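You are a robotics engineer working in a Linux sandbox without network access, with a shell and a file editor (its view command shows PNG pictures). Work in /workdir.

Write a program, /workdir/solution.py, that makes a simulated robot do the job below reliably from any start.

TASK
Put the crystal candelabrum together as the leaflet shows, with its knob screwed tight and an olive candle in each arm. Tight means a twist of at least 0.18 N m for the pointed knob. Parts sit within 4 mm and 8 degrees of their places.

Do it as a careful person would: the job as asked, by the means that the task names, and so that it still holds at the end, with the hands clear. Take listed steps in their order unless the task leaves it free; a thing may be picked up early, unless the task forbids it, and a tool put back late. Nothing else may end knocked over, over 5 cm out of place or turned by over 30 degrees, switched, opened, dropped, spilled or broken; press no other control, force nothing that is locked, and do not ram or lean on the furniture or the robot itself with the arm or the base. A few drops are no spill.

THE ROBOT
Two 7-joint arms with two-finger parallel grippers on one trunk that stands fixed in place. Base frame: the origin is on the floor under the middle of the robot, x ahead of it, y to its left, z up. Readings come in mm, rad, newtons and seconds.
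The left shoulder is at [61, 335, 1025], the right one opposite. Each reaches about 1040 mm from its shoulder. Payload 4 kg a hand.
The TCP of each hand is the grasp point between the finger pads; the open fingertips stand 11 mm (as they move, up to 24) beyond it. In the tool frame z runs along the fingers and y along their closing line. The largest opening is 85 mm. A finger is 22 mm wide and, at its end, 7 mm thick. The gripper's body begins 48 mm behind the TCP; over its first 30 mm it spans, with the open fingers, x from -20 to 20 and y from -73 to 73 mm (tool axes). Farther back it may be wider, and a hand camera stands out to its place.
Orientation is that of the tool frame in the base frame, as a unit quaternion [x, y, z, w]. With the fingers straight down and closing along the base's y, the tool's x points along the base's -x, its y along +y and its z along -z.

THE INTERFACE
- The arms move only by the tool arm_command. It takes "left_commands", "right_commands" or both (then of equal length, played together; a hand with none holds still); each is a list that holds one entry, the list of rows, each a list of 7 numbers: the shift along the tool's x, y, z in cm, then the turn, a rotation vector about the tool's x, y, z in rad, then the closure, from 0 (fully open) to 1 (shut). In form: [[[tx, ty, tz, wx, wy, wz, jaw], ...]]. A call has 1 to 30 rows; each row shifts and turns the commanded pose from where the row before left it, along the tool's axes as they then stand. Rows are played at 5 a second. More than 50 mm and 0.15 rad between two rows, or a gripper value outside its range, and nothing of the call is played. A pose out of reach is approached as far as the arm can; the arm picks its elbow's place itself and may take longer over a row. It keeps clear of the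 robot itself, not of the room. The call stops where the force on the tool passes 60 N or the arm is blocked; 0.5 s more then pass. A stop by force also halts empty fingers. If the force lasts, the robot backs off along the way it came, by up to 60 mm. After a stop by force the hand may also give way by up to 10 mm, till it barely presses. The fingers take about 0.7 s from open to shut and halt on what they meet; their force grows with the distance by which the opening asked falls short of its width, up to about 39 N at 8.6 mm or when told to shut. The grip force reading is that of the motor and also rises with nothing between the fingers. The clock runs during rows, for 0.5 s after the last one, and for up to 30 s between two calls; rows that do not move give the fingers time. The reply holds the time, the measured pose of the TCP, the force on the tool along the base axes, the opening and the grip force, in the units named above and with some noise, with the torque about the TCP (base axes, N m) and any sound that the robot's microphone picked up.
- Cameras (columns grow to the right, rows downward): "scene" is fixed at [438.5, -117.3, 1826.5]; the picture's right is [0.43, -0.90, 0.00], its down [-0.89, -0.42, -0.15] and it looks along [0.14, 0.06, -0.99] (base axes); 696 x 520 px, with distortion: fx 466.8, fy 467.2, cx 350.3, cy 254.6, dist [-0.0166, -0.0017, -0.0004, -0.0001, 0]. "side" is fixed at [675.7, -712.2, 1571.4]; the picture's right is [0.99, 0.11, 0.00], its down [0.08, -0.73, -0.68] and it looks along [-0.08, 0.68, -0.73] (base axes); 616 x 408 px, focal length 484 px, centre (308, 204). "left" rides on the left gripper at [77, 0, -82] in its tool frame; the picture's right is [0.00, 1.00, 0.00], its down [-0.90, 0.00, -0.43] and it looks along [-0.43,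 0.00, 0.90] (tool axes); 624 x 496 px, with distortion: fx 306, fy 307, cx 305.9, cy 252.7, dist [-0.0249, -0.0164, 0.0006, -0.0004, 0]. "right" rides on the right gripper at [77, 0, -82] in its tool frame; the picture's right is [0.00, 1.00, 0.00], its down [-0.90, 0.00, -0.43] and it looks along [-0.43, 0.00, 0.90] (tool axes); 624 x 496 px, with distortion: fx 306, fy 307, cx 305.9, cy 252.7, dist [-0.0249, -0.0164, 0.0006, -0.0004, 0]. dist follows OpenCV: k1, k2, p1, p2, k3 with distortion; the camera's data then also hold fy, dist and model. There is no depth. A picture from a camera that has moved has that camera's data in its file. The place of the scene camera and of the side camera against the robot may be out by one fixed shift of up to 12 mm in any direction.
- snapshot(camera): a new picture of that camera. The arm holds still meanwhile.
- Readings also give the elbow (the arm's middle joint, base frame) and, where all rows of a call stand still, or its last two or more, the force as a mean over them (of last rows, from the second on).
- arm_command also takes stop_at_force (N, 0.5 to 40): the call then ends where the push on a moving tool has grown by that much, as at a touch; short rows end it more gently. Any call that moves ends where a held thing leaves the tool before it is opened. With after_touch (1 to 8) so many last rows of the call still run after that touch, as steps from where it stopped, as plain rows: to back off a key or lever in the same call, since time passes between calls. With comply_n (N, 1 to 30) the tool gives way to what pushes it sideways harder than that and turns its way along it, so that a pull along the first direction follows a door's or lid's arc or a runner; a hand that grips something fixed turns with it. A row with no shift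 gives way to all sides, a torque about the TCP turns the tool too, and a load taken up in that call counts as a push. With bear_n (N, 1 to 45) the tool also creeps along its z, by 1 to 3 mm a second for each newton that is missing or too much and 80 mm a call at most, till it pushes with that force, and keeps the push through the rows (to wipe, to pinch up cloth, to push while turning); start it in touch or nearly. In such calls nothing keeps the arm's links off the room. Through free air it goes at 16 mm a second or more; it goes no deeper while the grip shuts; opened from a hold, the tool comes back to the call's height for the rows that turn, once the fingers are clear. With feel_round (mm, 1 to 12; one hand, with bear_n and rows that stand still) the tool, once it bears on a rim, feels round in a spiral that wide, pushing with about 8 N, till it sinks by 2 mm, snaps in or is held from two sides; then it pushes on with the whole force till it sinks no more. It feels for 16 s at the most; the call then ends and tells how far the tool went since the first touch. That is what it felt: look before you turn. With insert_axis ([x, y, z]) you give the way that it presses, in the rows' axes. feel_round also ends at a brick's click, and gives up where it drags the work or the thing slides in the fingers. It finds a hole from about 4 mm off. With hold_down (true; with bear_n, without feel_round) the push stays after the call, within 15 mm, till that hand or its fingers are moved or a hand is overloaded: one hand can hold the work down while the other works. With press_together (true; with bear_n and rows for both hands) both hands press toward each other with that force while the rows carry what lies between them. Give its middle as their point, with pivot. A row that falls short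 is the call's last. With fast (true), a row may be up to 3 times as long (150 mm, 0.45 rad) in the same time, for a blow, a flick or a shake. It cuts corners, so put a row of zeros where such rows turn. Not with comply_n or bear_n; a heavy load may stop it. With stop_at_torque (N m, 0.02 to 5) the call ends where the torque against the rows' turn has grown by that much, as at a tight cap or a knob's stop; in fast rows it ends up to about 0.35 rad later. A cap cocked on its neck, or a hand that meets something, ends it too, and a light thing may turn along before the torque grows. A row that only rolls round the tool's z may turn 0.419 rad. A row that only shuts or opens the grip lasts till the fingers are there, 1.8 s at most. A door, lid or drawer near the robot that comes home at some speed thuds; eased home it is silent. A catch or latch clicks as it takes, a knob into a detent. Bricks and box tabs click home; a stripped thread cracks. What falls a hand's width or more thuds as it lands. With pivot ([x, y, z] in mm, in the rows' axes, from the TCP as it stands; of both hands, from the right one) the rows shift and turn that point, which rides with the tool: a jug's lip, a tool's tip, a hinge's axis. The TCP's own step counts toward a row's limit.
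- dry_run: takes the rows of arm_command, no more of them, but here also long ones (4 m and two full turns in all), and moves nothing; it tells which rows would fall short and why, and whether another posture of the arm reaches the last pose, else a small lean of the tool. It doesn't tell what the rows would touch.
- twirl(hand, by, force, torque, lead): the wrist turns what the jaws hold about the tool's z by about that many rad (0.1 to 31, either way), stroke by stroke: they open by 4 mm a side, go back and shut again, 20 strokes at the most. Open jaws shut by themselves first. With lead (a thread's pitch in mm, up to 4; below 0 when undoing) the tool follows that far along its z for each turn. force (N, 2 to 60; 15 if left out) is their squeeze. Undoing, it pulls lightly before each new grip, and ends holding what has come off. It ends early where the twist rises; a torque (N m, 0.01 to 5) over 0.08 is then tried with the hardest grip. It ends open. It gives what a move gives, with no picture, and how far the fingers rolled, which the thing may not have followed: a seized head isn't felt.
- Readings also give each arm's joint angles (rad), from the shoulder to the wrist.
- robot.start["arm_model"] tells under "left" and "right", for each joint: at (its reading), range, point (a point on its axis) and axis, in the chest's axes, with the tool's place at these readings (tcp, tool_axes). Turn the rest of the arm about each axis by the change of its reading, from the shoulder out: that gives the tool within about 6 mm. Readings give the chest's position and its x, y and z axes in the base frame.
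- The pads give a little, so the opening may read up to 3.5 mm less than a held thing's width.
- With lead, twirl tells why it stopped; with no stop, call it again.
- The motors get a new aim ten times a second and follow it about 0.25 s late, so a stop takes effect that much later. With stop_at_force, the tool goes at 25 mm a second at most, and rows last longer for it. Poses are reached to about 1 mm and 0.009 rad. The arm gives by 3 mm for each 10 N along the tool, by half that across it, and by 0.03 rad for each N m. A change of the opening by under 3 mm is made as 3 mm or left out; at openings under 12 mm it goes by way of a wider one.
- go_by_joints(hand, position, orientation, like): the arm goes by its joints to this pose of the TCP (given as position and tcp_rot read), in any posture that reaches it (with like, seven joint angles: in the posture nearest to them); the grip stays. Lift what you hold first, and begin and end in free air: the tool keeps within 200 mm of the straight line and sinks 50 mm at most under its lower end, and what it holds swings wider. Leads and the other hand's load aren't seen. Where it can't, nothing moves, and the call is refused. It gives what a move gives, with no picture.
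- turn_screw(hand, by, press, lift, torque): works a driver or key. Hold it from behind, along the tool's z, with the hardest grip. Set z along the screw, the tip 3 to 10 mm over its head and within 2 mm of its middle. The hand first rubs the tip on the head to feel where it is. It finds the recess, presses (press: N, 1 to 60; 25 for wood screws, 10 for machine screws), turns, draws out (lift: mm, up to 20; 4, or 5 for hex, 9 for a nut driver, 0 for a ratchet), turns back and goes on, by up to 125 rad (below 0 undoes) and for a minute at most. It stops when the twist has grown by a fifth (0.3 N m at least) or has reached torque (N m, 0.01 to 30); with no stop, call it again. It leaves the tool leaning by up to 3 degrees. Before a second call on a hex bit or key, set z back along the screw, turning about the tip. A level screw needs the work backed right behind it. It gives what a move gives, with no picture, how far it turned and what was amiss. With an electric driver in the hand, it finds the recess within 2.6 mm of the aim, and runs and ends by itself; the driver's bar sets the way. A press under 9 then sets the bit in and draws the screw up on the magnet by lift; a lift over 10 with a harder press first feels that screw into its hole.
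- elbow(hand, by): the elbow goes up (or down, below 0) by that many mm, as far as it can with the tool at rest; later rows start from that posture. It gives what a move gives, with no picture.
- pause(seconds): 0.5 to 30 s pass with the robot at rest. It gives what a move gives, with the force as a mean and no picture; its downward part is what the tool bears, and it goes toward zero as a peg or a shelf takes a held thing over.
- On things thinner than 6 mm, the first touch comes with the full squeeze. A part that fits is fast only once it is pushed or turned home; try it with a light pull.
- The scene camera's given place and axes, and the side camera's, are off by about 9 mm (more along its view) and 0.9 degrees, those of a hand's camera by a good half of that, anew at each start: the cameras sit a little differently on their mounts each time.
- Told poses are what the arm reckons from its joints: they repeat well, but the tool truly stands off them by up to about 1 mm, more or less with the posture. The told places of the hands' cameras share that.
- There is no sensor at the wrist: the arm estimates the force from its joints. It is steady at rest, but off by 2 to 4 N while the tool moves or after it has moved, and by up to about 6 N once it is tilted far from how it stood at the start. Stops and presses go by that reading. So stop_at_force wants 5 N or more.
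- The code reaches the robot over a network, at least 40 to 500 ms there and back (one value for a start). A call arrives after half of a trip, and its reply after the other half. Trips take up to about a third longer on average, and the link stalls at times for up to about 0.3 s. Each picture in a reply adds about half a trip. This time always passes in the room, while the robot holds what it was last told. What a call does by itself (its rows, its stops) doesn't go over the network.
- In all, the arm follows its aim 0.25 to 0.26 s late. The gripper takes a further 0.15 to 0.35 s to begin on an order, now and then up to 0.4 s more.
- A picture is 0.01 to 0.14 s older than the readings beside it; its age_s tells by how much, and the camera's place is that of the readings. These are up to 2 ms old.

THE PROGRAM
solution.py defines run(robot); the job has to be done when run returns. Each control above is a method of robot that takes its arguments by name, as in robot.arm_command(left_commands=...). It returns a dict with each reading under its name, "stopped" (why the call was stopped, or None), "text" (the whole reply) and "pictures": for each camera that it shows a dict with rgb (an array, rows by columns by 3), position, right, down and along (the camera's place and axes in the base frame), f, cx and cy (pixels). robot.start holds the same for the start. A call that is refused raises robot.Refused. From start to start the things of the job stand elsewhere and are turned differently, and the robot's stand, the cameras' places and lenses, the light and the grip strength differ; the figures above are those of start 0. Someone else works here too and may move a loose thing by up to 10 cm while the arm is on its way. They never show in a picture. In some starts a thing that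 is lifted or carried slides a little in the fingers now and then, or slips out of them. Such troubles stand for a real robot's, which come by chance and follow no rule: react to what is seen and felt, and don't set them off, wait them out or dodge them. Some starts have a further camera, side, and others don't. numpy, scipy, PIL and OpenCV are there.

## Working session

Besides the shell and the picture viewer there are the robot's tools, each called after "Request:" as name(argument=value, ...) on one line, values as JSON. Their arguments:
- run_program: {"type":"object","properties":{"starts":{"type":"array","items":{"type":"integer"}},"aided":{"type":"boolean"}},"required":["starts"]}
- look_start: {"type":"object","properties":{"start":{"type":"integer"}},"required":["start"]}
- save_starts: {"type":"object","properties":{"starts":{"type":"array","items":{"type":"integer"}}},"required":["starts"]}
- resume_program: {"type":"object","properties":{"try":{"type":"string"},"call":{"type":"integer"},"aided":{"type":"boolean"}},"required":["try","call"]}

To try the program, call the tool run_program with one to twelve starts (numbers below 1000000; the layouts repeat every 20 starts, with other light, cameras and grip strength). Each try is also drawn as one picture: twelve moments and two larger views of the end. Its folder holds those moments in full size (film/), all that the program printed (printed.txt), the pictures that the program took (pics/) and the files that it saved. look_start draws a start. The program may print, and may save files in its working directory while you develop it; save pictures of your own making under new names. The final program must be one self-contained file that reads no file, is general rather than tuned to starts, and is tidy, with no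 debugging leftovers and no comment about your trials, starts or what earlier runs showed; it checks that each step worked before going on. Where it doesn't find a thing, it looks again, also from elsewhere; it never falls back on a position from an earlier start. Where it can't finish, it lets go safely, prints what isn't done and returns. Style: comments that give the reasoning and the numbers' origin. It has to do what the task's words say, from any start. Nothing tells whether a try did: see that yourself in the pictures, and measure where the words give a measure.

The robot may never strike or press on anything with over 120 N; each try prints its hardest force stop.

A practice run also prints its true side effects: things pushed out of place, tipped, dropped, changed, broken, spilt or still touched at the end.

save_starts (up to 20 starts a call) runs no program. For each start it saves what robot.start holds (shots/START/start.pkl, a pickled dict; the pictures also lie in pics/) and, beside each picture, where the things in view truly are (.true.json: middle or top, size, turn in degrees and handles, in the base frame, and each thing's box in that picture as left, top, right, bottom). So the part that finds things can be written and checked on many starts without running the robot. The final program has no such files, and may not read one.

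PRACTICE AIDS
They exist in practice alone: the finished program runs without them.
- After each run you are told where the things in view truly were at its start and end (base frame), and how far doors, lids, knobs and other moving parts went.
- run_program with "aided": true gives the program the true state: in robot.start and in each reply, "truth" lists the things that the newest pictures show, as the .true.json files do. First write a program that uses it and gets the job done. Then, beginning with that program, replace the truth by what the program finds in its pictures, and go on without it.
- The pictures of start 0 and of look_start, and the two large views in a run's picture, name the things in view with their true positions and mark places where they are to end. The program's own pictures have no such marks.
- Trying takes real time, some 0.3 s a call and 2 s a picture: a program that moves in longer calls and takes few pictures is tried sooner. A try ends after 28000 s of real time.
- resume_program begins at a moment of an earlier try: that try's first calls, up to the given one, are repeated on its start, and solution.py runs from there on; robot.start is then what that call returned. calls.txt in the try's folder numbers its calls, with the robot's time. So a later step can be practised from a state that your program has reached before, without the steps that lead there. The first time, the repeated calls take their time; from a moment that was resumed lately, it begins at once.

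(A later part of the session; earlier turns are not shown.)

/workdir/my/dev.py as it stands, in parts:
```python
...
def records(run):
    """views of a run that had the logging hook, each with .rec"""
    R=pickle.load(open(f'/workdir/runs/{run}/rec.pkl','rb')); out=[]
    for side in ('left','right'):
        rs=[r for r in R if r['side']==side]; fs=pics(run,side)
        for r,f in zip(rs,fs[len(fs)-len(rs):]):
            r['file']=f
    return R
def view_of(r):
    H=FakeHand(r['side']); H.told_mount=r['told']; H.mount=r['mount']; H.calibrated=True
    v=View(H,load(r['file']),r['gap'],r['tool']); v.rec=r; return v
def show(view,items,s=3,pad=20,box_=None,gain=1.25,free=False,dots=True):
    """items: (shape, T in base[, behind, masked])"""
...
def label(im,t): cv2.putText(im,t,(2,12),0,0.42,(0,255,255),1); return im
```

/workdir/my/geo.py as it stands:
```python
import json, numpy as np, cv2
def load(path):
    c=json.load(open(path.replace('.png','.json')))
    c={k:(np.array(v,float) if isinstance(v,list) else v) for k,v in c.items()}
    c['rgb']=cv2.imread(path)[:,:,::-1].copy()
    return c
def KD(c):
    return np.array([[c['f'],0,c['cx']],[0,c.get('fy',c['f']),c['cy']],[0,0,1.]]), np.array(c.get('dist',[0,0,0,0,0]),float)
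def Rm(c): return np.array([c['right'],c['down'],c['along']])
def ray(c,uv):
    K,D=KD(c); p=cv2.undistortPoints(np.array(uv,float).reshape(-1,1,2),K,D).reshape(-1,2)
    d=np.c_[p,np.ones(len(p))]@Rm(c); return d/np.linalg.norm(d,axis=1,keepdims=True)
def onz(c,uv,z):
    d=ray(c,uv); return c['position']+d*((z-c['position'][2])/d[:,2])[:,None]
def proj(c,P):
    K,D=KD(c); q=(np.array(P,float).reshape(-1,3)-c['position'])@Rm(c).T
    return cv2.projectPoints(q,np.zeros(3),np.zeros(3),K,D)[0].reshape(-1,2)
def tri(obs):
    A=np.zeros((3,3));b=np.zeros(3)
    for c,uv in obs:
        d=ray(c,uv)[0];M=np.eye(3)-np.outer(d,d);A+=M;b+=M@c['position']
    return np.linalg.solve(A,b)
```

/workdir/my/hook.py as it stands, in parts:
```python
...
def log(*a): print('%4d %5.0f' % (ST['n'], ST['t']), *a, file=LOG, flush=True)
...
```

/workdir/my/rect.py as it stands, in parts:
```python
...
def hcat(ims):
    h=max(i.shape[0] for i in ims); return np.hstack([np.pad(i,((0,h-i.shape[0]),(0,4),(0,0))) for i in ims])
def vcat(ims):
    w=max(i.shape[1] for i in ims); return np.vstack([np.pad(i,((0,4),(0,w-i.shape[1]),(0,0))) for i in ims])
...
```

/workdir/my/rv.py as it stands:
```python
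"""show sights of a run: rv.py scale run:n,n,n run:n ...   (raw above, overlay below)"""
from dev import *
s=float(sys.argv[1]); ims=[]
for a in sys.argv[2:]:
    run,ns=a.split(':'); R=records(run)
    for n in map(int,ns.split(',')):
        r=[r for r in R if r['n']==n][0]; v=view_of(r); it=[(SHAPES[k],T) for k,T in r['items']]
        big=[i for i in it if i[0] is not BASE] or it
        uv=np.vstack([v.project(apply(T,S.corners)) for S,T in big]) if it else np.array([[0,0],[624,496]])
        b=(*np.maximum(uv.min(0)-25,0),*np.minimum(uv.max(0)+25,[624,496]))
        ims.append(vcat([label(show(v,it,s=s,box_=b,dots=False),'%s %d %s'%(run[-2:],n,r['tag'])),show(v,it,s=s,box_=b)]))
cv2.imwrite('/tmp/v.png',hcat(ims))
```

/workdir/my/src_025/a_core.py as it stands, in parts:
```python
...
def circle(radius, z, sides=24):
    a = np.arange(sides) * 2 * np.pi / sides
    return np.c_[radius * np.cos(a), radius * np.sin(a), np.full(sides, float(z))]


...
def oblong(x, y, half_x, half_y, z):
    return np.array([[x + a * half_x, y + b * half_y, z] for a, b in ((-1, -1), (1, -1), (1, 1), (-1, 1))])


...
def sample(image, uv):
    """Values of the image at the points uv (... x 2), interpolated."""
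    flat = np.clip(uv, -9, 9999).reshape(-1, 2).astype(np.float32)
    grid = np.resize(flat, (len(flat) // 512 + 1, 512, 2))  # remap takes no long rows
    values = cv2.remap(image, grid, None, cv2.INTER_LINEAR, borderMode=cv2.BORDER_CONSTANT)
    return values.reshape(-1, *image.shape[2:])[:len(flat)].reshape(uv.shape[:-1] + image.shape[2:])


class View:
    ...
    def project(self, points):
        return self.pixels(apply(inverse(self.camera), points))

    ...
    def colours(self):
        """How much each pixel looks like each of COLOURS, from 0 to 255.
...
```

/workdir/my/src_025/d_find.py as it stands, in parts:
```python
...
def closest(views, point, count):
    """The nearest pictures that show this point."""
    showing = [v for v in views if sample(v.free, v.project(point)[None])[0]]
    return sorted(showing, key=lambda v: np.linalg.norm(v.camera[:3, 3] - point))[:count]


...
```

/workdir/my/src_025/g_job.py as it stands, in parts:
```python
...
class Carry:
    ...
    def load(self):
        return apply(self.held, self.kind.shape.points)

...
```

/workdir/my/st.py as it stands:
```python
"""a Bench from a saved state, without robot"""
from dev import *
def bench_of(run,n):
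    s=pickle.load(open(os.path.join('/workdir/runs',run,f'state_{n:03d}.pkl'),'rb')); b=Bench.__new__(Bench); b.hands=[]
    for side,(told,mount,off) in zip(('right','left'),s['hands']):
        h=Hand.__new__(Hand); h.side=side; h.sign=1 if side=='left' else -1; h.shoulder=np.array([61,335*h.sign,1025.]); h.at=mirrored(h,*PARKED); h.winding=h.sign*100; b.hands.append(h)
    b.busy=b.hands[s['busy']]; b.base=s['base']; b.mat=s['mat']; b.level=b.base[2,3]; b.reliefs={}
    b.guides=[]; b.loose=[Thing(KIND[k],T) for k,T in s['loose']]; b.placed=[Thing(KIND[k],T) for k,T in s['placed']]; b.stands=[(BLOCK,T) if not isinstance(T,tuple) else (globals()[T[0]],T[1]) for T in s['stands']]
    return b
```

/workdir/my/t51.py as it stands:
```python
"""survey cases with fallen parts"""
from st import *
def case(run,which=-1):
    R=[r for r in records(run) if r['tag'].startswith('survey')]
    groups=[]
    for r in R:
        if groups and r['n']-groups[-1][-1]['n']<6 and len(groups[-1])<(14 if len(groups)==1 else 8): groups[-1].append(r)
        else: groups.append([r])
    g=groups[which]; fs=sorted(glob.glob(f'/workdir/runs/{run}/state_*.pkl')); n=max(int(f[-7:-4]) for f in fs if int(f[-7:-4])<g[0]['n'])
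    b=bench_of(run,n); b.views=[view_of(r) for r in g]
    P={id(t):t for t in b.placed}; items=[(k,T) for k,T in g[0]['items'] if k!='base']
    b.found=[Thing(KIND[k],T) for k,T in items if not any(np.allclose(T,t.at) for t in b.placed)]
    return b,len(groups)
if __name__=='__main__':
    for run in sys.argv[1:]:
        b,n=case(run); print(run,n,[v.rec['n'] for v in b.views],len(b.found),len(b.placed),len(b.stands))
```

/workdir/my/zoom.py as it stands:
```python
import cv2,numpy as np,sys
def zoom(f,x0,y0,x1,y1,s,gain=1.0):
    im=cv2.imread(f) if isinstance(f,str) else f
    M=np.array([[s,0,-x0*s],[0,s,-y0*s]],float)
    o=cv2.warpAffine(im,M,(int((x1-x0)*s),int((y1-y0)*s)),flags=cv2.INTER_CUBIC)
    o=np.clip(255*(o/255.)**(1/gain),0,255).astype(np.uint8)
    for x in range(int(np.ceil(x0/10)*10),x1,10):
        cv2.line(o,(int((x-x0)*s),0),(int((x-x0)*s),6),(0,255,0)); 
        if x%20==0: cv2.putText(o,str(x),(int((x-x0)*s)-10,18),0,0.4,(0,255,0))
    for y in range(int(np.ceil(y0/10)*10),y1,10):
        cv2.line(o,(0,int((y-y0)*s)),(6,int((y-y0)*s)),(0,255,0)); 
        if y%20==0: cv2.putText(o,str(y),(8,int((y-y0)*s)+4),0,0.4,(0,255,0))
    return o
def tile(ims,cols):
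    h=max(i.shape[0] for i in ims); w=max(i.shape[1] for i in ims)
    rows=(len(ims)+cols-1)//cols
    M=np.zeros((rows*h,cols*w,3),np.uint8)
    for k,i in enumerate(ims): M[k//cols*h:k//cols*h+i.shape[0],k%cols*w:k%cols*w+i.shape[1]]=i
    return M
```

```bash
cd /workdir; cat > my/t61.py <<'EOF'
from t51 import *
run=sys.argv[1]; R=[r for r in records(run) if r['tag'].startswith('survey')]
vs=[view_of(r) for r in R[:22]]; c=np.array([590,-270,800.])
ims=[]
for v in closest(vs,c,4):
    p=v.project(c); b=(*(p-110),*(p+110))
    a=show(v,[],s=1.4,box_=b,gain=1.0); rgb=v.rgb; v.colours; v.rgb=np.dstack([v.colours[BRASS],v.colours[OLIVE],v.colours[BLUE]]).astype(float); m=show(v,[],s=1.4,box_=b,gain=1); v.rgb=rgb
    ims.append(vcat([label(a,str(v.rec['n'])),m]))
    for x,y in ((560,-310),(560,-230),(625,-310)):
        P=np.c_[np.full(8,x),np.full(8,y),np.linspace(775,850,8)]; s=sample(v.rgb,v.project(P)); l=np.log(s+4); print(v.rec['n'],(x,y),np.median(s,0).round(),'r-b %.2f g-r %.2f'%(np.median(l[:,0]-l[:,2]),np.median(l[:,1]-l[:,0])))
cv2.imwrite('/tmp/v.png',hcat(ims))
EOF
python3 my/t61.py 025_start72
```

```text
17 (560, -310) [0. 0. 0.] r-b 0.00 g-r 0.00
17 (560, -230) [82. 78. 30.] r-b 0.94 g-r -0.05
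17 (625, -310) [0. 0. 0.] r-b 0.00 g-r 0.00
14 (560, -310) [73. 70. 25.] r-b 0.97 g-r -0.04
14 (560, -230) [91. 88. 33.] r-b 0.94 g-r -0.04
14 (625, -310) [73. 69. 27.] r-b 0.91 g-r -0.04
52 (560, -310) [54. 46. 16.] r-b 1.06 g-r -0.14
52 (560, -230) [59. 53. 20.] r-b 0.99 g-r -0.10
52 (625, -310) [63. 56. 20.] r-b 1.00 g-r -0.11
8 (560, -310) [71. 66. 25.] r-b 0.95 g-r -0.07
8 (560, -230) [89. 81. 36.] r-b 0.85 g-r -0.06
8 (625, -310) [65. 61. 23.] r-b 0.97 g-r -0.07
```

View /tmp/v.png

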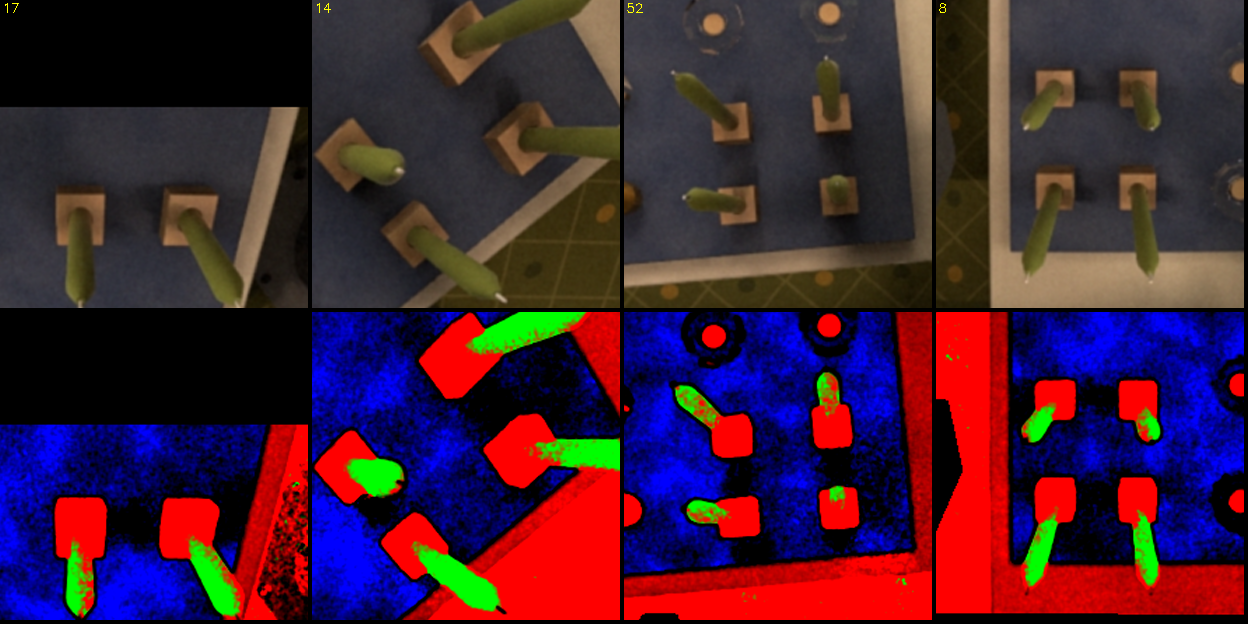

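```bash
cd /workdir; cat > my/t62.py <<'EOF'
"""colour statistics of all survey views"""
from dev import *
rows=[]
g=np.random.default_rng(0)
MAT=np.c_[g.uniform(530,860,1500),g.uniform(-360,340,1500),np.full(1500,745.)]
def chroma(v,P,minn=3):
    uv=v.project(P); ok=sample(v.free,uv)>0.9
    if ok.sum()<minn: return [np.nan]*3
    s=sample(v.rgb,uv[ok]); l=np.log(s+4); return [np.median(l[:,0]-l[:,2]),np.median(l[:,1]-l[:,0]),np.median(s.mean(1))]
for d in sorted(glob.glob('runs/0*_start*')):
    run=os.path.basename(d)
    if not os.path.exists(d+'/rec.pkl') or int(run[:3])<15: continue
    try: R=records(run)
    except Exception as e: continue
    R=[r for r in R if r['tag'].startswith('survey') and r['n']<33]
    for r in R:
        try: v=view_of(r)
        except Exception as e: continue
        cand=np.vstack([np.c_[np.full(8,x),np.full(8,y),np.linspace(785,850,8)] for x in (560,625) for y in (-230,-310)])
        pl=np.array([(605+a*48,-10+b*48,763) for a in (-1,1) for b in (-1,1)]); pl=np.vstack([pl+(i,j,0) for i in (-2,0,2) for j in (-2,0,2)])
        dome=circle(32,771)+(605,-10,0); wood=np.vstack([oblong(x,y,10,10,767) for x in (560,625) for y in (-230,-310)])
        rows.append([int(run.split('start')[1]),r['side']=='left',r['n'],*chroma(v,MAT,40),*chroma(v,pl),*chroma(v,cand,8),*chroma(v,dome),*chroma(v,wood,6)])
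np.save('/tmp/col.npy',np.array(rows,float))
EOF
time python3 my/t62.py; python3 - <<'EOF'
import numpy as np
np.set_printoptions(suppress=True,precision=2,linewidth=200)
A=np.load('/tmp/col.npy'); print(A.shape,len(set(A[:,0])))
names='mat plinth candle dome wood'.split()
for i,n in enumerate(names):
    X=A[:,3+3*i:6+3*i]; D=X-A[:,3:6]
    print(n,'raw rb',np.nanpercentile(X[:,0],[0,2,50,98,100]),'gr',np.nanpercentile(X[:,1],[0,2,50,98,100]),'br',np.nanpercentile(X[:,2],[0,2,50,98,100]))
    print('    rel rb',np.nanpercentile(D[:,0],[0,2,50,98,100]),'gr',np.nanpercentile(D[:,1],[0,2,50,98,100]),'br',np.nanpercentile(X[:,2]/A[:,5],[0,2,50,98,100]))
for s in sorted(set(A[:,0])):
    print(int(s),*[ '%s rb %.2f±%.2f gr %.2f±%.2f b%3.0f'%('RL'[k],*(lambda X:(X[:,0].mean(),X[:,0].std(),X[:,1].mean(),X[:,1].std(),X[:,2].mean()))(A[(A[:,0]==s)&(A[:,1]==k)][:,3:6])) for k in (0,1)])
EOF
```

```text
(460, 18) 46
mat raw rb [-0.39 -0.38 -0.29 -0.2  -0.11] gr [-0.02  0.02  0.07  0.13  0.14] br [ 42.52  47.91  59.45  84.31 116.56]
    rel rb [0. 0. 0. 0. 0.] gr [0. 0. 0. 0. 0.] br [1. 1. 1. 1. 1.]
plinth raw rb [-0.02 -0.01  0.06  0.14  0.23] gr [-0.12 -0.08 -0.03  0.02  0.03] br [139.32 152.44 180.58 244.74 254.62]
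    rel rb [0.28 0.31 0.36 0.38 0.38] gr [-0.12 -0.11 -0.1  -0.09 -0.06] br [2.18 2.78 3.04 3.27 3.4 ]
candle raw rb [0.43 0.65 0.76 0.91 0.98] gr [-0.09 -0.05  0.03  0.1   0.11] br [27.21 32.34 50.45 76.9  96.93]
    rel rb [0.72 0.98 1.05 1.13 1.16] gr [-0.11 -0.08 -0.05 -0.01 -0.01] br [0.54 0.61 0.85 1.15 1.47]
dome raw rb [0.99 1.02 1.17 1.31 1.37] gr [-0.43 -0.4  -0.34 -0.28 -0.25] br [ 47.91  55.54  71.83  98.04 142.62]
    rel rb [1.3  1.35 1.47 1.55 1.6 ] gr [-0.44 -0.43 -0.41 -0.39 -0.37] br [1.02 1.07 1.2  1.37 1.43]
wood raw rb [0.34 0.49 0.61 0.75 0.83] gr [-0.35 -0.31 -0.25 -0.12 -0.03] br [ 43.93  49.94  74.84 110.   124.83]
    rel rb [0.66 0.8  0.9  0.99 1.01] gr [-0.35 -0.35 -0.32 -0.21 -0.1 ] br [0.77 0.93 1.29 1.66 1.71]
32 R rb -0.27±0.00 gr 0.05±0.00 b 51 L rb -0.29±0.00 gr 0.07±0.00 b 61
33 R rb -0.25±0.00 gr 0.02±0.00 b 61 L rb -0.32±0.01 gr 0.09±0.00 b 61
34 R rb -0.22±0.01 gr 0.02±0.00 b 65 L rb -0.29±0.01 gr 0.05±0.00 b 64
35 R rb -0.31±0.00 gr 0.07±0.00 b 62 L rb -0.37±0.00 gr 0.12±0.00 b 68
36 R rb -0.27±0.01 gr 0.06±0.00 b 54 L rb -0.38±0.00 gr 0.12±0.00 b 58
37 R rb -0.32±0.01 gr 0.09±0.00 b 55 L rb -0.35±0.01 gr 0.10±0.00 b 56
39 R rb -0.27±0.00 gr 0.06±0.00 b 60 L rb -0.26±0.00 gr 0.06±0.00 b 65
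40 R rb -0.30±0.01 gr 0.09±0.00 b 60 L rb -0.31±0.01 gr 0.09±0.00 b 60
41 R rb -0.33±0.00 gr 0.09±0.00 b 54 L rb -0.31±0.00 gr 0.09±0.00 b 56
42 R rb -0.34±0.01 gr 0.11±0.00 b 55 L rb -0.27±0.01 gr 0.07±0.00 b 63
43 R rb -0.23±0.00 gr 0.05±0.00 b 45 L rb -0.33±0.01 gr 0.10±0.00 b 56
44 R rb -0.34±0.01 gr 0.10±0.00 b 52 L rb -0.27±0.01 gr 0.06±0.00 b 87
45 R rb -0.30±0.01 gr 0.08±0.00 b 60 L rb -0.28±0.00 gr 0.06±0.00 b 62
46 R rb -0.27±0.01 gr 0.08±0.00 b 59 L rb -0.29±0.00 gr 0.08±0.00 b 54
47 R rb -0.27±0.00 gr 0.08±0.00 b 64 L rb -0.38±0.00 gr 0.13±0.00 b 60
48 R rb -0.27±0.01 gr 0.06±0.00 b 62 L rb -0.27±0.01 gr 0.05±0.00 b 55
49 R rb -0.34±0.00 gr 0.11±0.00 b 65 L rb -0.27±0.00 gr 0.05±0.00 b 61
50 R rb -0.33±0.00 gr 0.09±0.00 b 52 L rb -0.35±0.01 gr 0.11±0.00 b 58
51 R rb -0.29±0.01 gr 0.07±0.00 b 52 L rb -0.20±0.01 gr 0.04±0.00 b 66
52 R rb -0.36±0.00 gr 0.12±0.00 b 59 L rb -0.33±0.01 gr 0.08±0.00 b 51
53 R rb -0.30±0.01 gr 0.08±0.00 b 63 L rb -0.27±0.01 gr 0.06±0.00 b 57
54 R rb -0.34±0.01 gr 0.12±0.00 b 56 L rb -0.29±0.01 gr 0.06±0.00 b 64
55 R rb -0.33±0.01 gr 0.10±0.00 b 53 L rb -0.23±0.01 gr 0.06±0.00 b 61
56 R rb -0.21±0.01 gr 0.02±0.00 b 47 L rb -0.30±0.00 gr 0.07±0.00 b 61
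57 R rb -0.32±0.00 gr 0.08±0.00 b 66 L rb -0.34±0.00 gr 0.10±0.00 b 80
58 R rb -0.32±0.00 gr 0.09±0.00 b 59 L rb -0.23±0.00 gr 0.04±0.00 b 63
59 R rb -0.23±0.00 gr 0.05±0.00 b 67 L rb -0.27±0.00 gr 0.07±0.00 b 63
60 R rb -0.27±0.00 gr 0.06±0.00 b 56 L rb -0.26±0.00 gr 0.06±0.00 b 60
61 R rb -0.26±0.00 gr 0.05±0.00 b 60 L rb -0.29±0.00 gr 0.07±0.00 b 55
62 R rb -0.34±0.01 gr 0.10±0.00 b 57 L rb -0.24±0.01 gr 0.05±0.00 b 62
63 R rb -0.37±0.01 gr 0.13±0.00 b 63 L rb -0.30±0.00 gr 0.09±0.00 b104
64 R rb -0.36±0.01 gr 0.13±0.00 b 56 L rb -0.31±0.00 gr 0.09±0.00 b 59
65 R rb -0.22±0.01 gr 0.03±0.00 b 66 L rb -0.33±0.01 gr 0.08±0.00 b 56
66 R rb -0.27±0.00 gr 0.06±0.00 b 53 L rb -0.32±0.00 gr 0.09±0.00 b 57
67 R rb -0.29±0.01 gr 0.06±0.00 b 62 L rb -0.29±0.00 gr 0.07±0.00 b 62
68 R rb -0.27±0.00 gr 0.07±0.00 b 58 L rb -0.21±0.00 gr 0.02±0.00 b 62
70 R rb -0.23±0.01 gr 0.03±0.00 b 62 L rb -0.31±0.00 gr 0.07±0.00 b 65
71 R rb -0.27±0.01 gr 0.06±0.00 b 77 L rb -0.35±0.01 gr 0.09±0.00 b 67
72 R rb -0.11±0.00 gr -0.02±0.00 b 65 L rb -0.27±0.00 gr 0.05±0.00 b 66
73 R rb -0.29±0.00 gr 0.06±0.00 b 59 L rb -0.35±0.00 gr 0.10±0.00 b 65
74 R rb -0.35±0.01 gr 0.12±0.00 b 60 L rb -0.26±0.01 gr 0.04±0.00 b 69
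75 R rb -0.30±0.00 gr 0.07±0.00 b 53 L rb -0.32±0.00 gr 0.09±0.00 b 59
76 R rb -0.25±0.00 gr 0.05±0.00 b 68 L rb -0.38±0.00 gr 0.14±0.00 b 58
77 R rb -0.26±0.01 gr 0.06±0.00 b 52 L rb -0.34±0.01 gr 0.08±0.00 b 61
78 R rb -0.35±0.01 gr 0.11±0.00 b 55 L rb -0.29±0.01 gr 0.06±0.00 b 52
79 R rb -0.27±0.00 gr 0.06±0.00 b 54 L rb -0.32±0.00 gr 0.10±0.00 b 58
real	0m10.529s
user	0m8.725s
sys	0m0.305s
```

```bash
cd /workdir; python3 - <<'EOF'
import numpy as np
A=np.load('/tmp/col.npy')
print([ (int(s),np.round(A[(A[:,0]==s)&(A[:,1]==k)][:,5]).astype(int).tolist()) for s in (44,63,71,72,43,56) for k in (0,1)])
EOF
f() { grep -v "NO PLAN\|^ *[0-9]* *[0-9]*       " runs/025_start$1/log.txt | awk -v a=$2 -v b=$3 '$1>=a && $1<=b' | cut -c1-190; }; echo 72; f 72 241 386; echo 76; f 76 440 999
```

```text
[(44, [50, 52, 54, 49, 56]), (44, [89, 95, 85, 83, 83]), (63, [63, 65, 66, 61, 60]), (63, [117, 99, 102, 103, 98]), (71, [78, 76, 75, 85, 71]), (71, [70, 65, 70, 63, 69]), (72, [65, 67, 63, 65, 65]), (72, [66, 65, 62, 70, 66]), (43, [43, 43, 45, 46, 46]), (43, [56, 58, 57, 55, 54]), (56, [50, 45, 50, 49, 43]), (56, [64, 68, 59, 56, 60])]
72
 241   564 stock 11.8s base [604.4  -9.4 744.9] 0.09 off [ 0.9 -0.7  0.1] mat [ 524.4 -364.4] [864.4 345.6] missing {'candle': 1}
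 243   587 PLAN 0.2s arm MOVE (0, 0, 10) left from [784. 238. 758.] [134.7  20.2   3.5] to [673. 234. 748.] [41.4 32.8 -6.5]
 245   590   pre d [-0.2  0.6  2.3] [-137.    -1.9  -82.4] s0.96 j7 70
 248   595 MISHAP <run_path>.Mishap: the fingers closed to 0.0 mm, which is not the arm
 276   623 stock 6.2s base [604.4  -9.4 744.9] 0.09 off [ 0.9 -0.7  0.1] mat [ 524.4 -364.4] [864.4 345.6] missing {'candle': 1}
 278   639 PLAN 0.2s arm MOVE (0, 0, 10) left from [786. 242. 758.] [133.   17.5   6.4] to [673. 234. 748.] [41.4 32.8 -6.5]
 280   642   pre d [-1.1  0.6  2. ] [-138.7   -5.2  -84.2] s0.94 j7 65
 283   648 MISHAP <run_path>.Mishap: the fingers closed to 0.0 mm, which is not the arm
 311   677 stock 8.0s base [604.4  -9.4 744.9] 0.09 off [ 0.9 -0.7  0.1] mat [ 524.4 -364.4] [864.4 345.6] missing {'candle': 1}
 313   696 PLAN 0.2s arm MOVE (0, 0, 10) left from [786. 240. 758.] [133.8  18.4   5.8] to [673. 234. 748.] [41.4 32.8 -6.5]
 315   699   pre d [-0.1  0.3  0.6] [-138.4   -2.   -81.9] s0.94 j7 67
 319   706   took gap 9.2 grip 28.0 held [ 1.5  0.  -1. ]
 324   718   laid [610.  245.4 758.9]
 325   718 PLAN 0.1s arm  (65.6, 0, 58) left from [610. 245. 759.] [ 20.9 -44.1  21.3] to [584.  -9. 836.] [67.8 20.   0. ]
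 327   722   pre d [-0.7 -0.9 -0.3] [139.    6.7 -65.6] s0.60 j7 135
 327   722   pre d [-16.7 -11.4   0.4] [138.2   4.3 -68. ] s0.45 j7 135
 331   729   took gap 20.7 grip 27.4 held [ 0.1  0.  -0.6]
 332   730    ! arm_command stopped in row 3 (left hand): the held thing left the tool; the commanded pose is now the measured one []
 332   730 MISHAP <run_path>.Mishap: stopped in row 3 (left hand): the held thing left the tool; the commanded pose is now the measured one
 360   760 stock 14.4s base [604.4  -9.4 744.9] 0.09 off [ 0.9 -0.7  0.1] mat [ 524.4 -364.4] [864.4 345.6] missing {'candle': 1}
 362   779 PLAN 0.1s arm  (65.6, 0, 58) left from [596. 219. 758.] [ 74.3 -42.9 -25.7] to [584.  -9. 836.] [112.8  35.    0. ]
 364   782   pre d [-0.5 -0.6 -1.1] [142.5  -5.9 -83.4] s1.03 j7 96
 368   790   took gap 19.6 grip 28.1 held [ 0.6  0.  -0.8]
 370   795   part d [ 0.9 -1.7  0.2] [ 0.1 -0.2 -0.4] s0.45 j7 100
 370   795   guide d [ 1.3 -0.1  0. ] [606.3  -9.  832.9] yaw 0.7 s0.39
 370   795    toward [ 0.6 -0.8  0. ]
 376   804   aim True [-1.2 -1.2  0.5] [-0.5  0.  -0.1]
 377   805   lower True [ 0.4  2.7 22.7] F [-0.3  0.8  1.1]
 378   806     lean False [ 1.4  1.4 21.9] F [-2.1  0.2  3.1] gap 19.6
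 379   807     lean False [ 3.1 -0.1 19.7] F [-1.8  0.   1.7] gap 19.1
 380   809     lean False [ 3.3  0.2 18.4] F [-1.9 -2.2 -0.8] gap 19.1
 381   812   lower True [ 3.6  1.8 -0.2] F [2.9 0.4 0.9]
 382   812   is_in True ratio 1.23
 386   816   shows True [-0.8  0.2  0. ] s0.97
76
 450   993 stock 6.1s base [605.6 -10.3 744.6] 0.01 off [-0.3 -0.5  0.6] mat [ 525.6 -365.3] [865.6 344.7] missing {}
 452  1004 PLAN 0.2s candle  (0, 0, 85) right from [ 620. -232.  773.] [-169.4   49.4   14.6] to [517. -11. 882.] [-253.4  -39.5   -2.5]
 454  1008   pre d [ 1.1  0.2 -3.8] [-90.5  -9.6  88. ] s1.44 j7 42
 458  1016   took gap 12.9 grip 36.8 held [-0.2  0.  -0.3]
 460  1023   FOLLOW False [605.6 -10.3 744.6] 0.0073445429860747174 2.3s
 460  1023   part d [0.  0.9 0.1] [-0.   0.1  0.7] s0.40 j7 55
 460  1023   guide d [-0.9  1.5  0. ] [517.4  -9.8 833. ] yaw 180.0 s0.61
 463  1030   aim True [-0.4 -0.1  0.1] [0.2 0.1 0.3]
 464  1034   lower True [ 0.1 -0.3  1.3] F [-1.2 -0.3 -0.5]
 468  1039   shows True [-0.4 -3.4  0. ] s0.59
 469  1044 end
```

```bash
cd /workdir; f() { grep -v "NO PLAN\|^ *[0-9]* *[0-9]*       " runs/025_start$1/log.txt | awk -v a=$2 -v b=$3 '$1>=a && $1<=b' | cut -c1-170; }; echo 77; f 77 100 520 | grep -v "lean \|toward\|guide d\|aim True"; grep -A1 stock runs/025_start77/log.txt | grep -o "^ *[0-9]* \|arm \[[^;]*LYING[^;]*" | tr '\n' ' '; echo; echo 79; f 79 100 260| grep -v "lean \|toward"
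```

```text
77
 101   192   lower True [-0.1 -0.9  5.7] F [-0.1  2.3  3.8]
 102   198    ! arm_command stopped in row 2 (right hand): it sank and bears again, or is held from two sides; the commanded pose is now the measured one ['the right tool
 102   198   feel [604.3 -11.  921.7] [ 0.5 -0.6  0.8]
 103   262    ! twirl None ['fingers rolled: 15.882', 'strokes: 6']
 104   322    ! twirl None ['fingers rolled: 12.566', 'strokes: 5']
 105   385    ! twirl the twist at the wrist rose to the torque asked for ['fingers rolled: 9.652', 'strokes: 6']
 106   397    ! twirl the twist at the wrist rose to the torque asked for ['fingers rolled: 0.035', 'strokes: 2']
 106   397   tight [604.7 -10.9 917.4]
 110   402   shows True [-1.6 -0.7  0. ] s0.91
 112   406 PLAN 0.2s arm  (65.6, 0, 58) left from [565. 253. 785.] [23.4 14.   2.6] to [626.  -9. 835.] [112.5  15.    0. ]
 114   409   pre d [ 0.7 -0.2  0. ] [-90.    2.7   0. ] s0.89 j7 124
 118   417   took gap 19.2 grip 42.8 held [ 0.2  0.  -0.4]
 120   420 DROP arm 15 [572.3 301.2 787. ]
 122   422 MISHAP <run_path>.Mishap: let go on purpose
 148   454 stock 8.7s base [604.8  -9.9 744.3] 0.04 off [ 0.2 -1.   0.2] mat [ 524.8 -364.9] [864.8 345.1] missing {}
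 150   467 PLAN 0.1s arm  (65.6, 0, 58) left from [628. 252. 785.] [23.3 14.   2.6] to [626.  -9. 835.] [112.5  15.    0. ]
 152   471   pre d [-0.3 -0.2  0. ] [-89.7   2.7   0. ] s0.93 j7 126
 156   479   took gap 19.2 grip 42.9 held [0.3 0.  0.5]
 158   484   part d [-0.7  0.6  0.6] [-0.   0.5  0.3] s0.54 j7 30
 162   492   lower True [-0.9 -1.5 21.3] F [1.8 0.6 1.3]
 165   498   lower True [-0.2 -0.3  1.2] F [1.1 0.  3. ]
 166   498   is_in True ratio 1.01
 170   503   shows True [ 0.4 -0.2  0. ] s1.04
 171   503 PLAN 0.1s arm  (65.6, 0, 58) left from [690. 252. 785.] [156.4   9.   -2.5] to [605. -30. 835.] [157.2  10.    0. ]
 173   507   pre d [-1.7  0.1  0. ] [-89.5   2.7   0. ] s1.08 j7 -9
 177   515   took gap 19.2 grip 43.2 held [-0.4  0.  -0.1]
 179   518 DROP arm 50 [688.1 305.8 822.3]
 181   520 MISHAP <run_path>.Mishap: let go on purpose
 207   550 stock 8.7s base [604.8  -9.9 744.3] 0.04 off [ 0.2 -1.   0.2] mat [ 524.8 -364.9] [864.8 345.1] missing {}
 209   564    dry left hand would fall short: row 5 (row 5: joint 6 at its end (1 is at the shoulder); short by 18.0 mm and 0.0 rad; another posture of the ar
 210   564    dry left hand would fall short: row 5 (row 5: joint 6 at its end (1 is at the shoulder); short by 37.0 mm and 0.035 rad; another posture of the 
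 211   564 PLAN 0.2s arm  (65.6, 0, 58) left from [596. 240. 761.] [131.3 -23.5  -0.7] to [605. -30. 835.] [157.2  40.    0. ]
 213   568   pre d [ 0.4 -1.2  1. ] [-128.6   20.   -62.5] s1.09 j7 10
 217   576   took gap 19.2 grip 42.9 held [ 0.2  0.  -0.2]
 219   583   part d [ 0.7 -0.2 -0.2] [ 0.  -0.1 -0.1] s0.74 j7 -19
 223   590   lower True [-0.2  1.  20.9] F [-0.6 -2.2  1.6]
 226   596   lower True [0.8 0.1 1.6] F [-0.5 -3.1  3.1]
 227   596   is_in True ratio 1.03
 231   601   shows True [ 0.1 -0.4  0. ] s0.99
 232   601 PLAN 0.1s arm MOVE (65.6, 0, 58) left from [713. 222. 773.] [240.4  11.4  -1.2] to [750. 246. 822.] [240.4  11.4  -1.2]
 234   609   pre d [ 0.4  0.7 -1.1] [149.3  65.9 -91.3] s0.83 j7 -61
 234   609   pre d [ 0.4  0.7 -1.1] [149.3  65.9 -91.3] s0.83 j7 -61
 238   618   took gap 20.4 grip 43.0 held [0.2 0.  0.2]
 238   618 MISHAP <run_path>.Mishap: the arm was leaning on something
 266   652 stock 8.8s base [604.8  -9.9 744.3] 0.04 off [ 0.2 -1.   0.2] mat [ 524.8 -364.9] [864.8 345.1] missing {}
 268   665 PLAN 0.2s arm MOVE (65.6, 0, 58) left from [723. 236. 767.] [ 69.9 -44.9 -11.4] to [626. 244. 748.] [202.3   7.5  -1. ]
 270   669   pre d [-1.1 -1.   0.2] [-145.1   53.9  -17.8] s0.98 j7 59
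 274   677   took gap 19.2 grip 42.9 held [1.1 0.  0.7]
 279   692   laid [679.3 245.5 783.1]
 280   692 PLAN 0.1s arm  (65.6, 0, 58) left from [752. 252. 785.] [201.4  11.   -2.5] to [604.  13. 835.] [23. 10.  0.]
 282   694   pre d [-1.6 -0.5  0. ] [-89.4   2.7  -0. ] s1.03 j7 -28
 286   702   took gap 19.6 grip 43.0 held [0.4 0.  0.1]
 289   710   part d [ 0.2 -0.2  0.3] [-0.2 -0.3 -0.1] s0.69 j7 130
 296   722   lower True [-1.4 -2.2 21. ] F [0.1 0.2 2.2]
 299   727   lower True [-0.3 -0.6  0.8] F [0.5 1.5 1.7]
 300   727   is_in True ratio 1.03
 304   732   shows True [0.3 0.  0. ] s0.99
 305   732 PLAN 0.1s arm  (65.6, 0, 58) left from [679. 246. 783.] [67.8  6.2  3.1] to [584.  -9. 835.] [247.5   5.   -0. ]
 307   736   pre d [ 5.7 -1.2  0. ] [7.  3.3 0. ] s0.15 j7 104
 307   736   pre d [-13.6  16.7   0. ] [-7.3  3.3  0. ] s0.31 j7 104
 307   736 MISHAP <run_path>.Mishap: the arm is not where it was
 333   768 stock 10.1s base [604.8  -9.9 744.3] 0.04 off [ 0.2 -1.   0.2] mat [ 524.8 -364.9] [864.8 345.1] missing {}
 333   768 MISHAP <run_path>.Mishap: no arm can be taken as it lies
 359   808 stock 2.1s base [604.8  -9.9 744.3] 0.04 off [ 0.2 -1.   0.2] mat [ 524.8 -364.9] [864.8 345.1] missing {}
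 360   808 PLAN 0.8s arm MOVE (0, 0, 10) left from [693. 272. 761.] [61.6 16.2 18.8] to [709. 234. 747.] [227.2  21.9   5.9]
 362   817   pre d [ 4.5 -0.1 -2.8] [-31.5  22.5 -60.9] s1.01 j7 108
 362   817 MISHAP <run_path>.Mishap: the arm is not where it was
 388   851 stock 10.4s base [604.8  -9.9 744.3] 0.04 off [ 0.2 -1.   0.2] mat [ 524.8 -364.9] [864.8 345.1] missing {}
 388   851 MISHAP <run_path>.Mishap: no arm can be taken as it lies
 414   892 stock 2.1s base [604.8  -9.9 744.3] 0.04 off [ 0.2 -1.   0.2] mat [ 524.8 -364.9] [864.8 345.1] missing {}
 415   892 PLAN 0.6s arm MOVE (0, 0, 10) left from [693. 272. 760.] [62.3 15.3 20.4] to [744. 234. 747.] [227.2  21.9   5.9]
 417   900   pre d [ 0.8 -0.1 -0.6] [-33.   18.3 -60.3] s0.98 j7 109
 421   908   took gap 8.8 grip 42.8 held [-0.6  0.  -0. ]
 426   923   laid [680.1 245.6 764. ]
 427   923 PLAN 0.1s arm  (65.6, 0, 58) left from [680. 246. 764.] [ 20.9 -44.3  21.1] to [584.  -9. 835.] [67.5 20.   0. ]
 430   932   pre d [ -3.7 -11.3  -1.2] [128.8   6.3 -67.5] s0.39 j7 79
 430   932   pre d [-3.8 -7.  -2.7] [137.5   7.9 -64.7] s0.54 j7 79
 430   932 MISHAP <run_path>.Mishap: the arm is not where it was
 456   966 stock 9.6s base [604.8  -9.9 744.3] 0.04 off [ 0.2 -1.   0.2] mat [ 524.8 -364.9] [864.8 345.1] missing {}
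 458   980 PLAN 0.1s arm  (65.6, 0, 58) left from [681. 241. 757.] [ 65.6 -45.8 -24.7] to [584.  -9. 835.] [112.5  35.    0. ]
 460   984   pre d [-1.5 -0.5 -0.9] [135.1  -6.  -83.6] s1.06 j7 13
 464   992   took gap 19.2 grip 42.7 held [ 0.2  0.  -0.1]
 466   998   part d [ 0.3  1.1 -0.2] [0.1 0.2 0.6] s0.54 j7 58
 473  1009   lower True [ 0.4  1.6 22.1] F [-1.1 -2.1  2.9]
 476  1015   lower True [1.  0.1 2. ] F [-1.5 -1.5  2.4]
 477  1015   is_in True ratio 1.08
 481  1020   shows True [0.4 0.1 0. ] s0.95
 483  1024 PLAN 0.6s ring  (0, 0, 5) right from [ 711. -316.  750.] [-105.4   15.    -0. ] to [694.  -9. 879.] [-135.7   13.6   -1.5]
 485  1028   pre d [-0.9 -0.6  0. ] [-0.4  0.   0. ] s1.14 j7 79
 489  1037   took gap 46.0 grip 42.8 held [0.5 0.  0.2]
 491  1041   part d [ 0.1  0.3 -0.1] [ 0.1 -0.4  0.3] s0.58 j7 21
 495  1051   lower True [-0.1 -0.   0.1] F [-1.4 -0.3  2. ]
 499  1055   shows True [0.9 0.8 0. ] s1.49
 500  1055 PLAN 0.5s ring  (0, 0, 5) right from [ 793. -316.  750.] [-134.2   30.     0. ] to [606.  79. 879.] [-75.3  28.1  -0.6]
 502  1060   pre d [-1.3  0.1  0. ] [0.4 0.  0. ] s0.92 j7 62
 506  1069   took gap 48.0 grip 42.2 held [0.1 0.  0.2]
 508  1073   part d [-0.2  0.2 -0.1] [-0.3  0.1  0.4] s0.58 j7 77
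 512  1083   lower True [ 0.  -0.2  0. ] F [-2.2 -1.5  1.5]
 516  1088   shows True [-0.4  0.6  0. ] s1.41
 517  1088 PLAN 0.4s ring  (0, 0, 5) right from [ 711. -220.  750.] [-74.6  10.    0. ] to [605. -97. 879.] [-74.4  11.9   0.5]
 519  1093   pre d [-0.6 -0.9  0. ] [1.3 0.  0. ] s0.81 j7 94
 519  1093   pre d [-0.6 -0.9  0. ] [1.3 0.  0. ] s0.81 j7 94
  30    30   148   148  arm [596. 240. 762.] LYING s0.93  207   207  arm [596. 240. 761.] LYING s0.82 arm [713. 222. 773.] LYING s0.75  266   266  arm [723. 236. 767.] LYING s0.89  333   333  arm [693. 272. 760.] LYING s0.95  359   359  arm [693. 272. 761.] LYING s0.88  388   388  arm [693. 272. 761.] LYING s0.94  414   414  arm [693. 272. 760.] LYING s0.88  456   456  arm [681. 241. 757.] LYING s0.99  552   552  
79
 100   175 PLAN 0.3s small bead  (0, 0, 18) right from [ 660. -136.  763.] [-112.6   10.     0. ] to [605. -10. 855.] [-112.7   10.     0. ]
 102   180   pre d [-0.7 -0.9  0. ] [-0.4  0.   0. ] s0.99 j7 50
 106   188   took gap 30.4 grip 31.7 held [ 0.7  0.  -0.3]
 108   190 DROP small bead 15 [ 660.9 -137.1  783.8]
 110   192 MISHAP <run_path>.Mishap: let go on purpose
 136   223 stock 2.8s base [605.3 -10.2 744.8] -0.16 off [-0.4 -0.5  0.7] mat [ 525.3 -365.2] [865.3 344.8] missing {}
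 138   231 PLAN 0.2s small bead  (0, 0, 18) right from [ 655. -133.  763.] [-104.2   10.     0. ] to [605. -10. 855.] [-112.7   10.     0. ]
 140   235   pre d [-1.8 -1.   0. ] [16.4  0.   0. ] s0.89 j7 66
 143   241 MISHAP <run_path>.Mishap: the fingers closed to 35.5 mm, which is not the small bead
 171   271 stock 2.9s base [605.3 -10.2 744.8] -0.16 off [-0.4 -0.5  0.7] mat [ 525.3 -365.2] [865.3 344.8] missing {}
 172   271 PLAN 0.2s small bead  (0, 0, 18) left from [ 655. -134.  763.] [155.1  20.    0. ] to [605. -10. 855.] [157.3  20.    0. ]
 174   278   pre d [ 0.  -0.4  0. ] [-15.3   0.    0. ] s0.84 j7 -11
 174   278   pre d [ 0.  -0.4  0. ] [-15.3   0.    0. ] s0.84 j7 -11
 178   286   took gap 33.6 grip 31.8 held [ 0.5  0.  -0.3]
 180   289   part d [0.5 0.  0.1] [ 0.3 -3.2 -1.4] s0.32 j7 -7
 180   289   guide d [0.4 0.3 0. ] [605.5  -9.5 744.8] yaw -0.2 s0.92
 183   294   aim True [-0.2 -0.   0.2] [0.1 0.1 0.3]
 184   296   lower True [-0.7  0.  46.3] F [-1.5 -1.6  3.8]
 185   298   withdraw True [-0.3 -0.1 57.6] F [-1.8 -1.9  1. ]
 187   299   part d [-0.8  0.1 -0. ] [ 0.  -1.1 -0.4] s0.21 j7 -6
 187   299   guide d [-0.1  0.2  0. ] [605.4  -9.3 744.8] yaw -0.2 s0.94
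 190   304   aim True [0.3 0.1 0.6] [ 0.  -0.1  0.4]
 191   306   lower True [-1.2  0.1 46.6] F [-2.2  1.1  2.7]
 192   311    ! arm_command stopped in row 2 (left hand): it sank and bears again, or is held from two sides; the commanded pose is now the measured one ['the left tool w
 192   311   feel [600.4  -7.6 917.4] [-2.4 -0.2  0.6]
 193   312   lower True [-2.2  0.5 33.9] F [-2.7  0.4  0.5]
 194   313   lower True [-2.8  0.9 33.3] F [-4.   0.6  1.6]
 195   315   lower True [-3.6  0.7 25.3] F [-1.8  0.9  0.9]
 196   317   withdraw True [-2.3 -0.1 57.4] F [-2.3 -1.2  1. ]
 198   319   part d [-0.7  0.2  0.1] [-0.   2.2  0.9] s0.27 j7 -5
 198   319   guide d [0.5 0.  0. ] [605.9  -9.3 744.8] yaw -0.2 s0.95
 204   328   aim True [ 0.4 -0.6  0.2] [0.1 0.4 0.1]
 205   330   lower True [ 0.6 -0.6 47.4] F [-2.4 -0.5  3.8]
 206   336    ! arm_command stopped in row 2 (left hand): it sank and bears again, or is held from two sides; the commanded pose is now the measured one ['the left tool w
 206   336   feel [616.6 -13.1 922.4] [-1.  -1.5  0.4]
 207   337   lower True [15.6 -4.3 31. ] F [-1.4 -1.7  0.4]
 208   339   lower True [19.3 -4.1 14.9] F [-0.8 -1.6  1.8]
 209   342   lower True [20.5 -5.1 -0.6] F [ 0.5 -0.8  0.8]
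 213   346   shows False [-2.7  1.5  0. ] s0.13
 213   346 MISHAP <run_path>.Mishap: the small bead does not show in its place
 239   375 stock 2.8s base [605.3 -10.2 744.8] -0.16 off [-0.4 -0.5  0.7] mat [ 525.3 -365.2] [865.3 344.8] missing {}
 241   384 PLAN 0.2s small bead MOVE (0, 0, 18) left from [701.   6. 760.] [140.1   4.8   0.1] to [715.  88. 760.] [270.   5.  -0.]
 243   389   pre d [-1.7  1.4 -1.7] [-135.5   68.4   84.6] s0.79 j7 10
 243   389   pre d [-1.7  1.4 -1.7] [-135.5   68.4   84.6] s0.79 j7 10
 247   397   took gap 30.4 grip 32.0 held [-0.1  0.   0.3]
 252   411   laid [715.2  70.6 760. ]
 254   417 PLAN 0.1s small bead  (0, 0, 18) right from [715.  71. 760.] [-269.7  -50.    -0.3] to [606.  -9. 855.] [-202.7   40.     0. ]
 256   424   pre d [-0.3  0.1  1.1] [-1.2 67.8 89.3] s1.77 j7 -78
 260   432   took gap 30.4 grip 31.8 held [ 0.2  0.  -0.7]
```

```bash
cd /workdir; python3 my/rv.py 2.2 025_start79:140,174,180,187,243 ; python3 - <<'EOF'
import pickle
C=pickle.load(open('/workdir/runs/025_start76/replies.pkl','rb'))
for c in C[-2:]: print(c[0],c[1],len(list(c[2].values())[0][0]),c[3]['text'][:900])
EOF
```

```text
468 snapshot 1 taken
469 arm_command 25 time: 1044.3
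left_position: [400.0, 399.8, 1061.1]
left_tcp_rot: [0.763, -0.64, 0.068, 0.056]
left_force: [-1.4, -1.0, 1.7]
left_wrist_torque: [0.53, -0.14, 0.22]
left_finger_gap: 85.1
left_gripper_force: 0.1
left_joint angles: [-0.429, 0.117, -0.079, 1.703, -0.168, 1.356, 1.785]
left_elbow: [102.2, 355.0, 1443.1]
right_position: [411.0, -359.0, 1057.8]
right_tcp_rot: [0.849, 0.527, 0.041, -0.023]
right_force: [-0.5, -0.9, -1.3]
right_wrist_torque: [0.05, 0.03, -0.04]
right_finger_gap: 36.3
right_gripper_force: 0.1
right_joint angles: [-0.843, 1.175, -2.283, 1.717, -2.147, -2.049, 3.06]
right_elbow: [305.1, -629.0, 1190.9]
right hand out of reach, approached as far as the arm can: row 21 (row 21: joint 6, 7 at its end (1 is at the shoulder); short by 5.0 mm and 0.035 rad)
right joints allow a turn about the tool's z of: [6.283, 0.0]
chest position: [-0.1, 0.1, 1024.8]
chest axes: [[1.0, 
```

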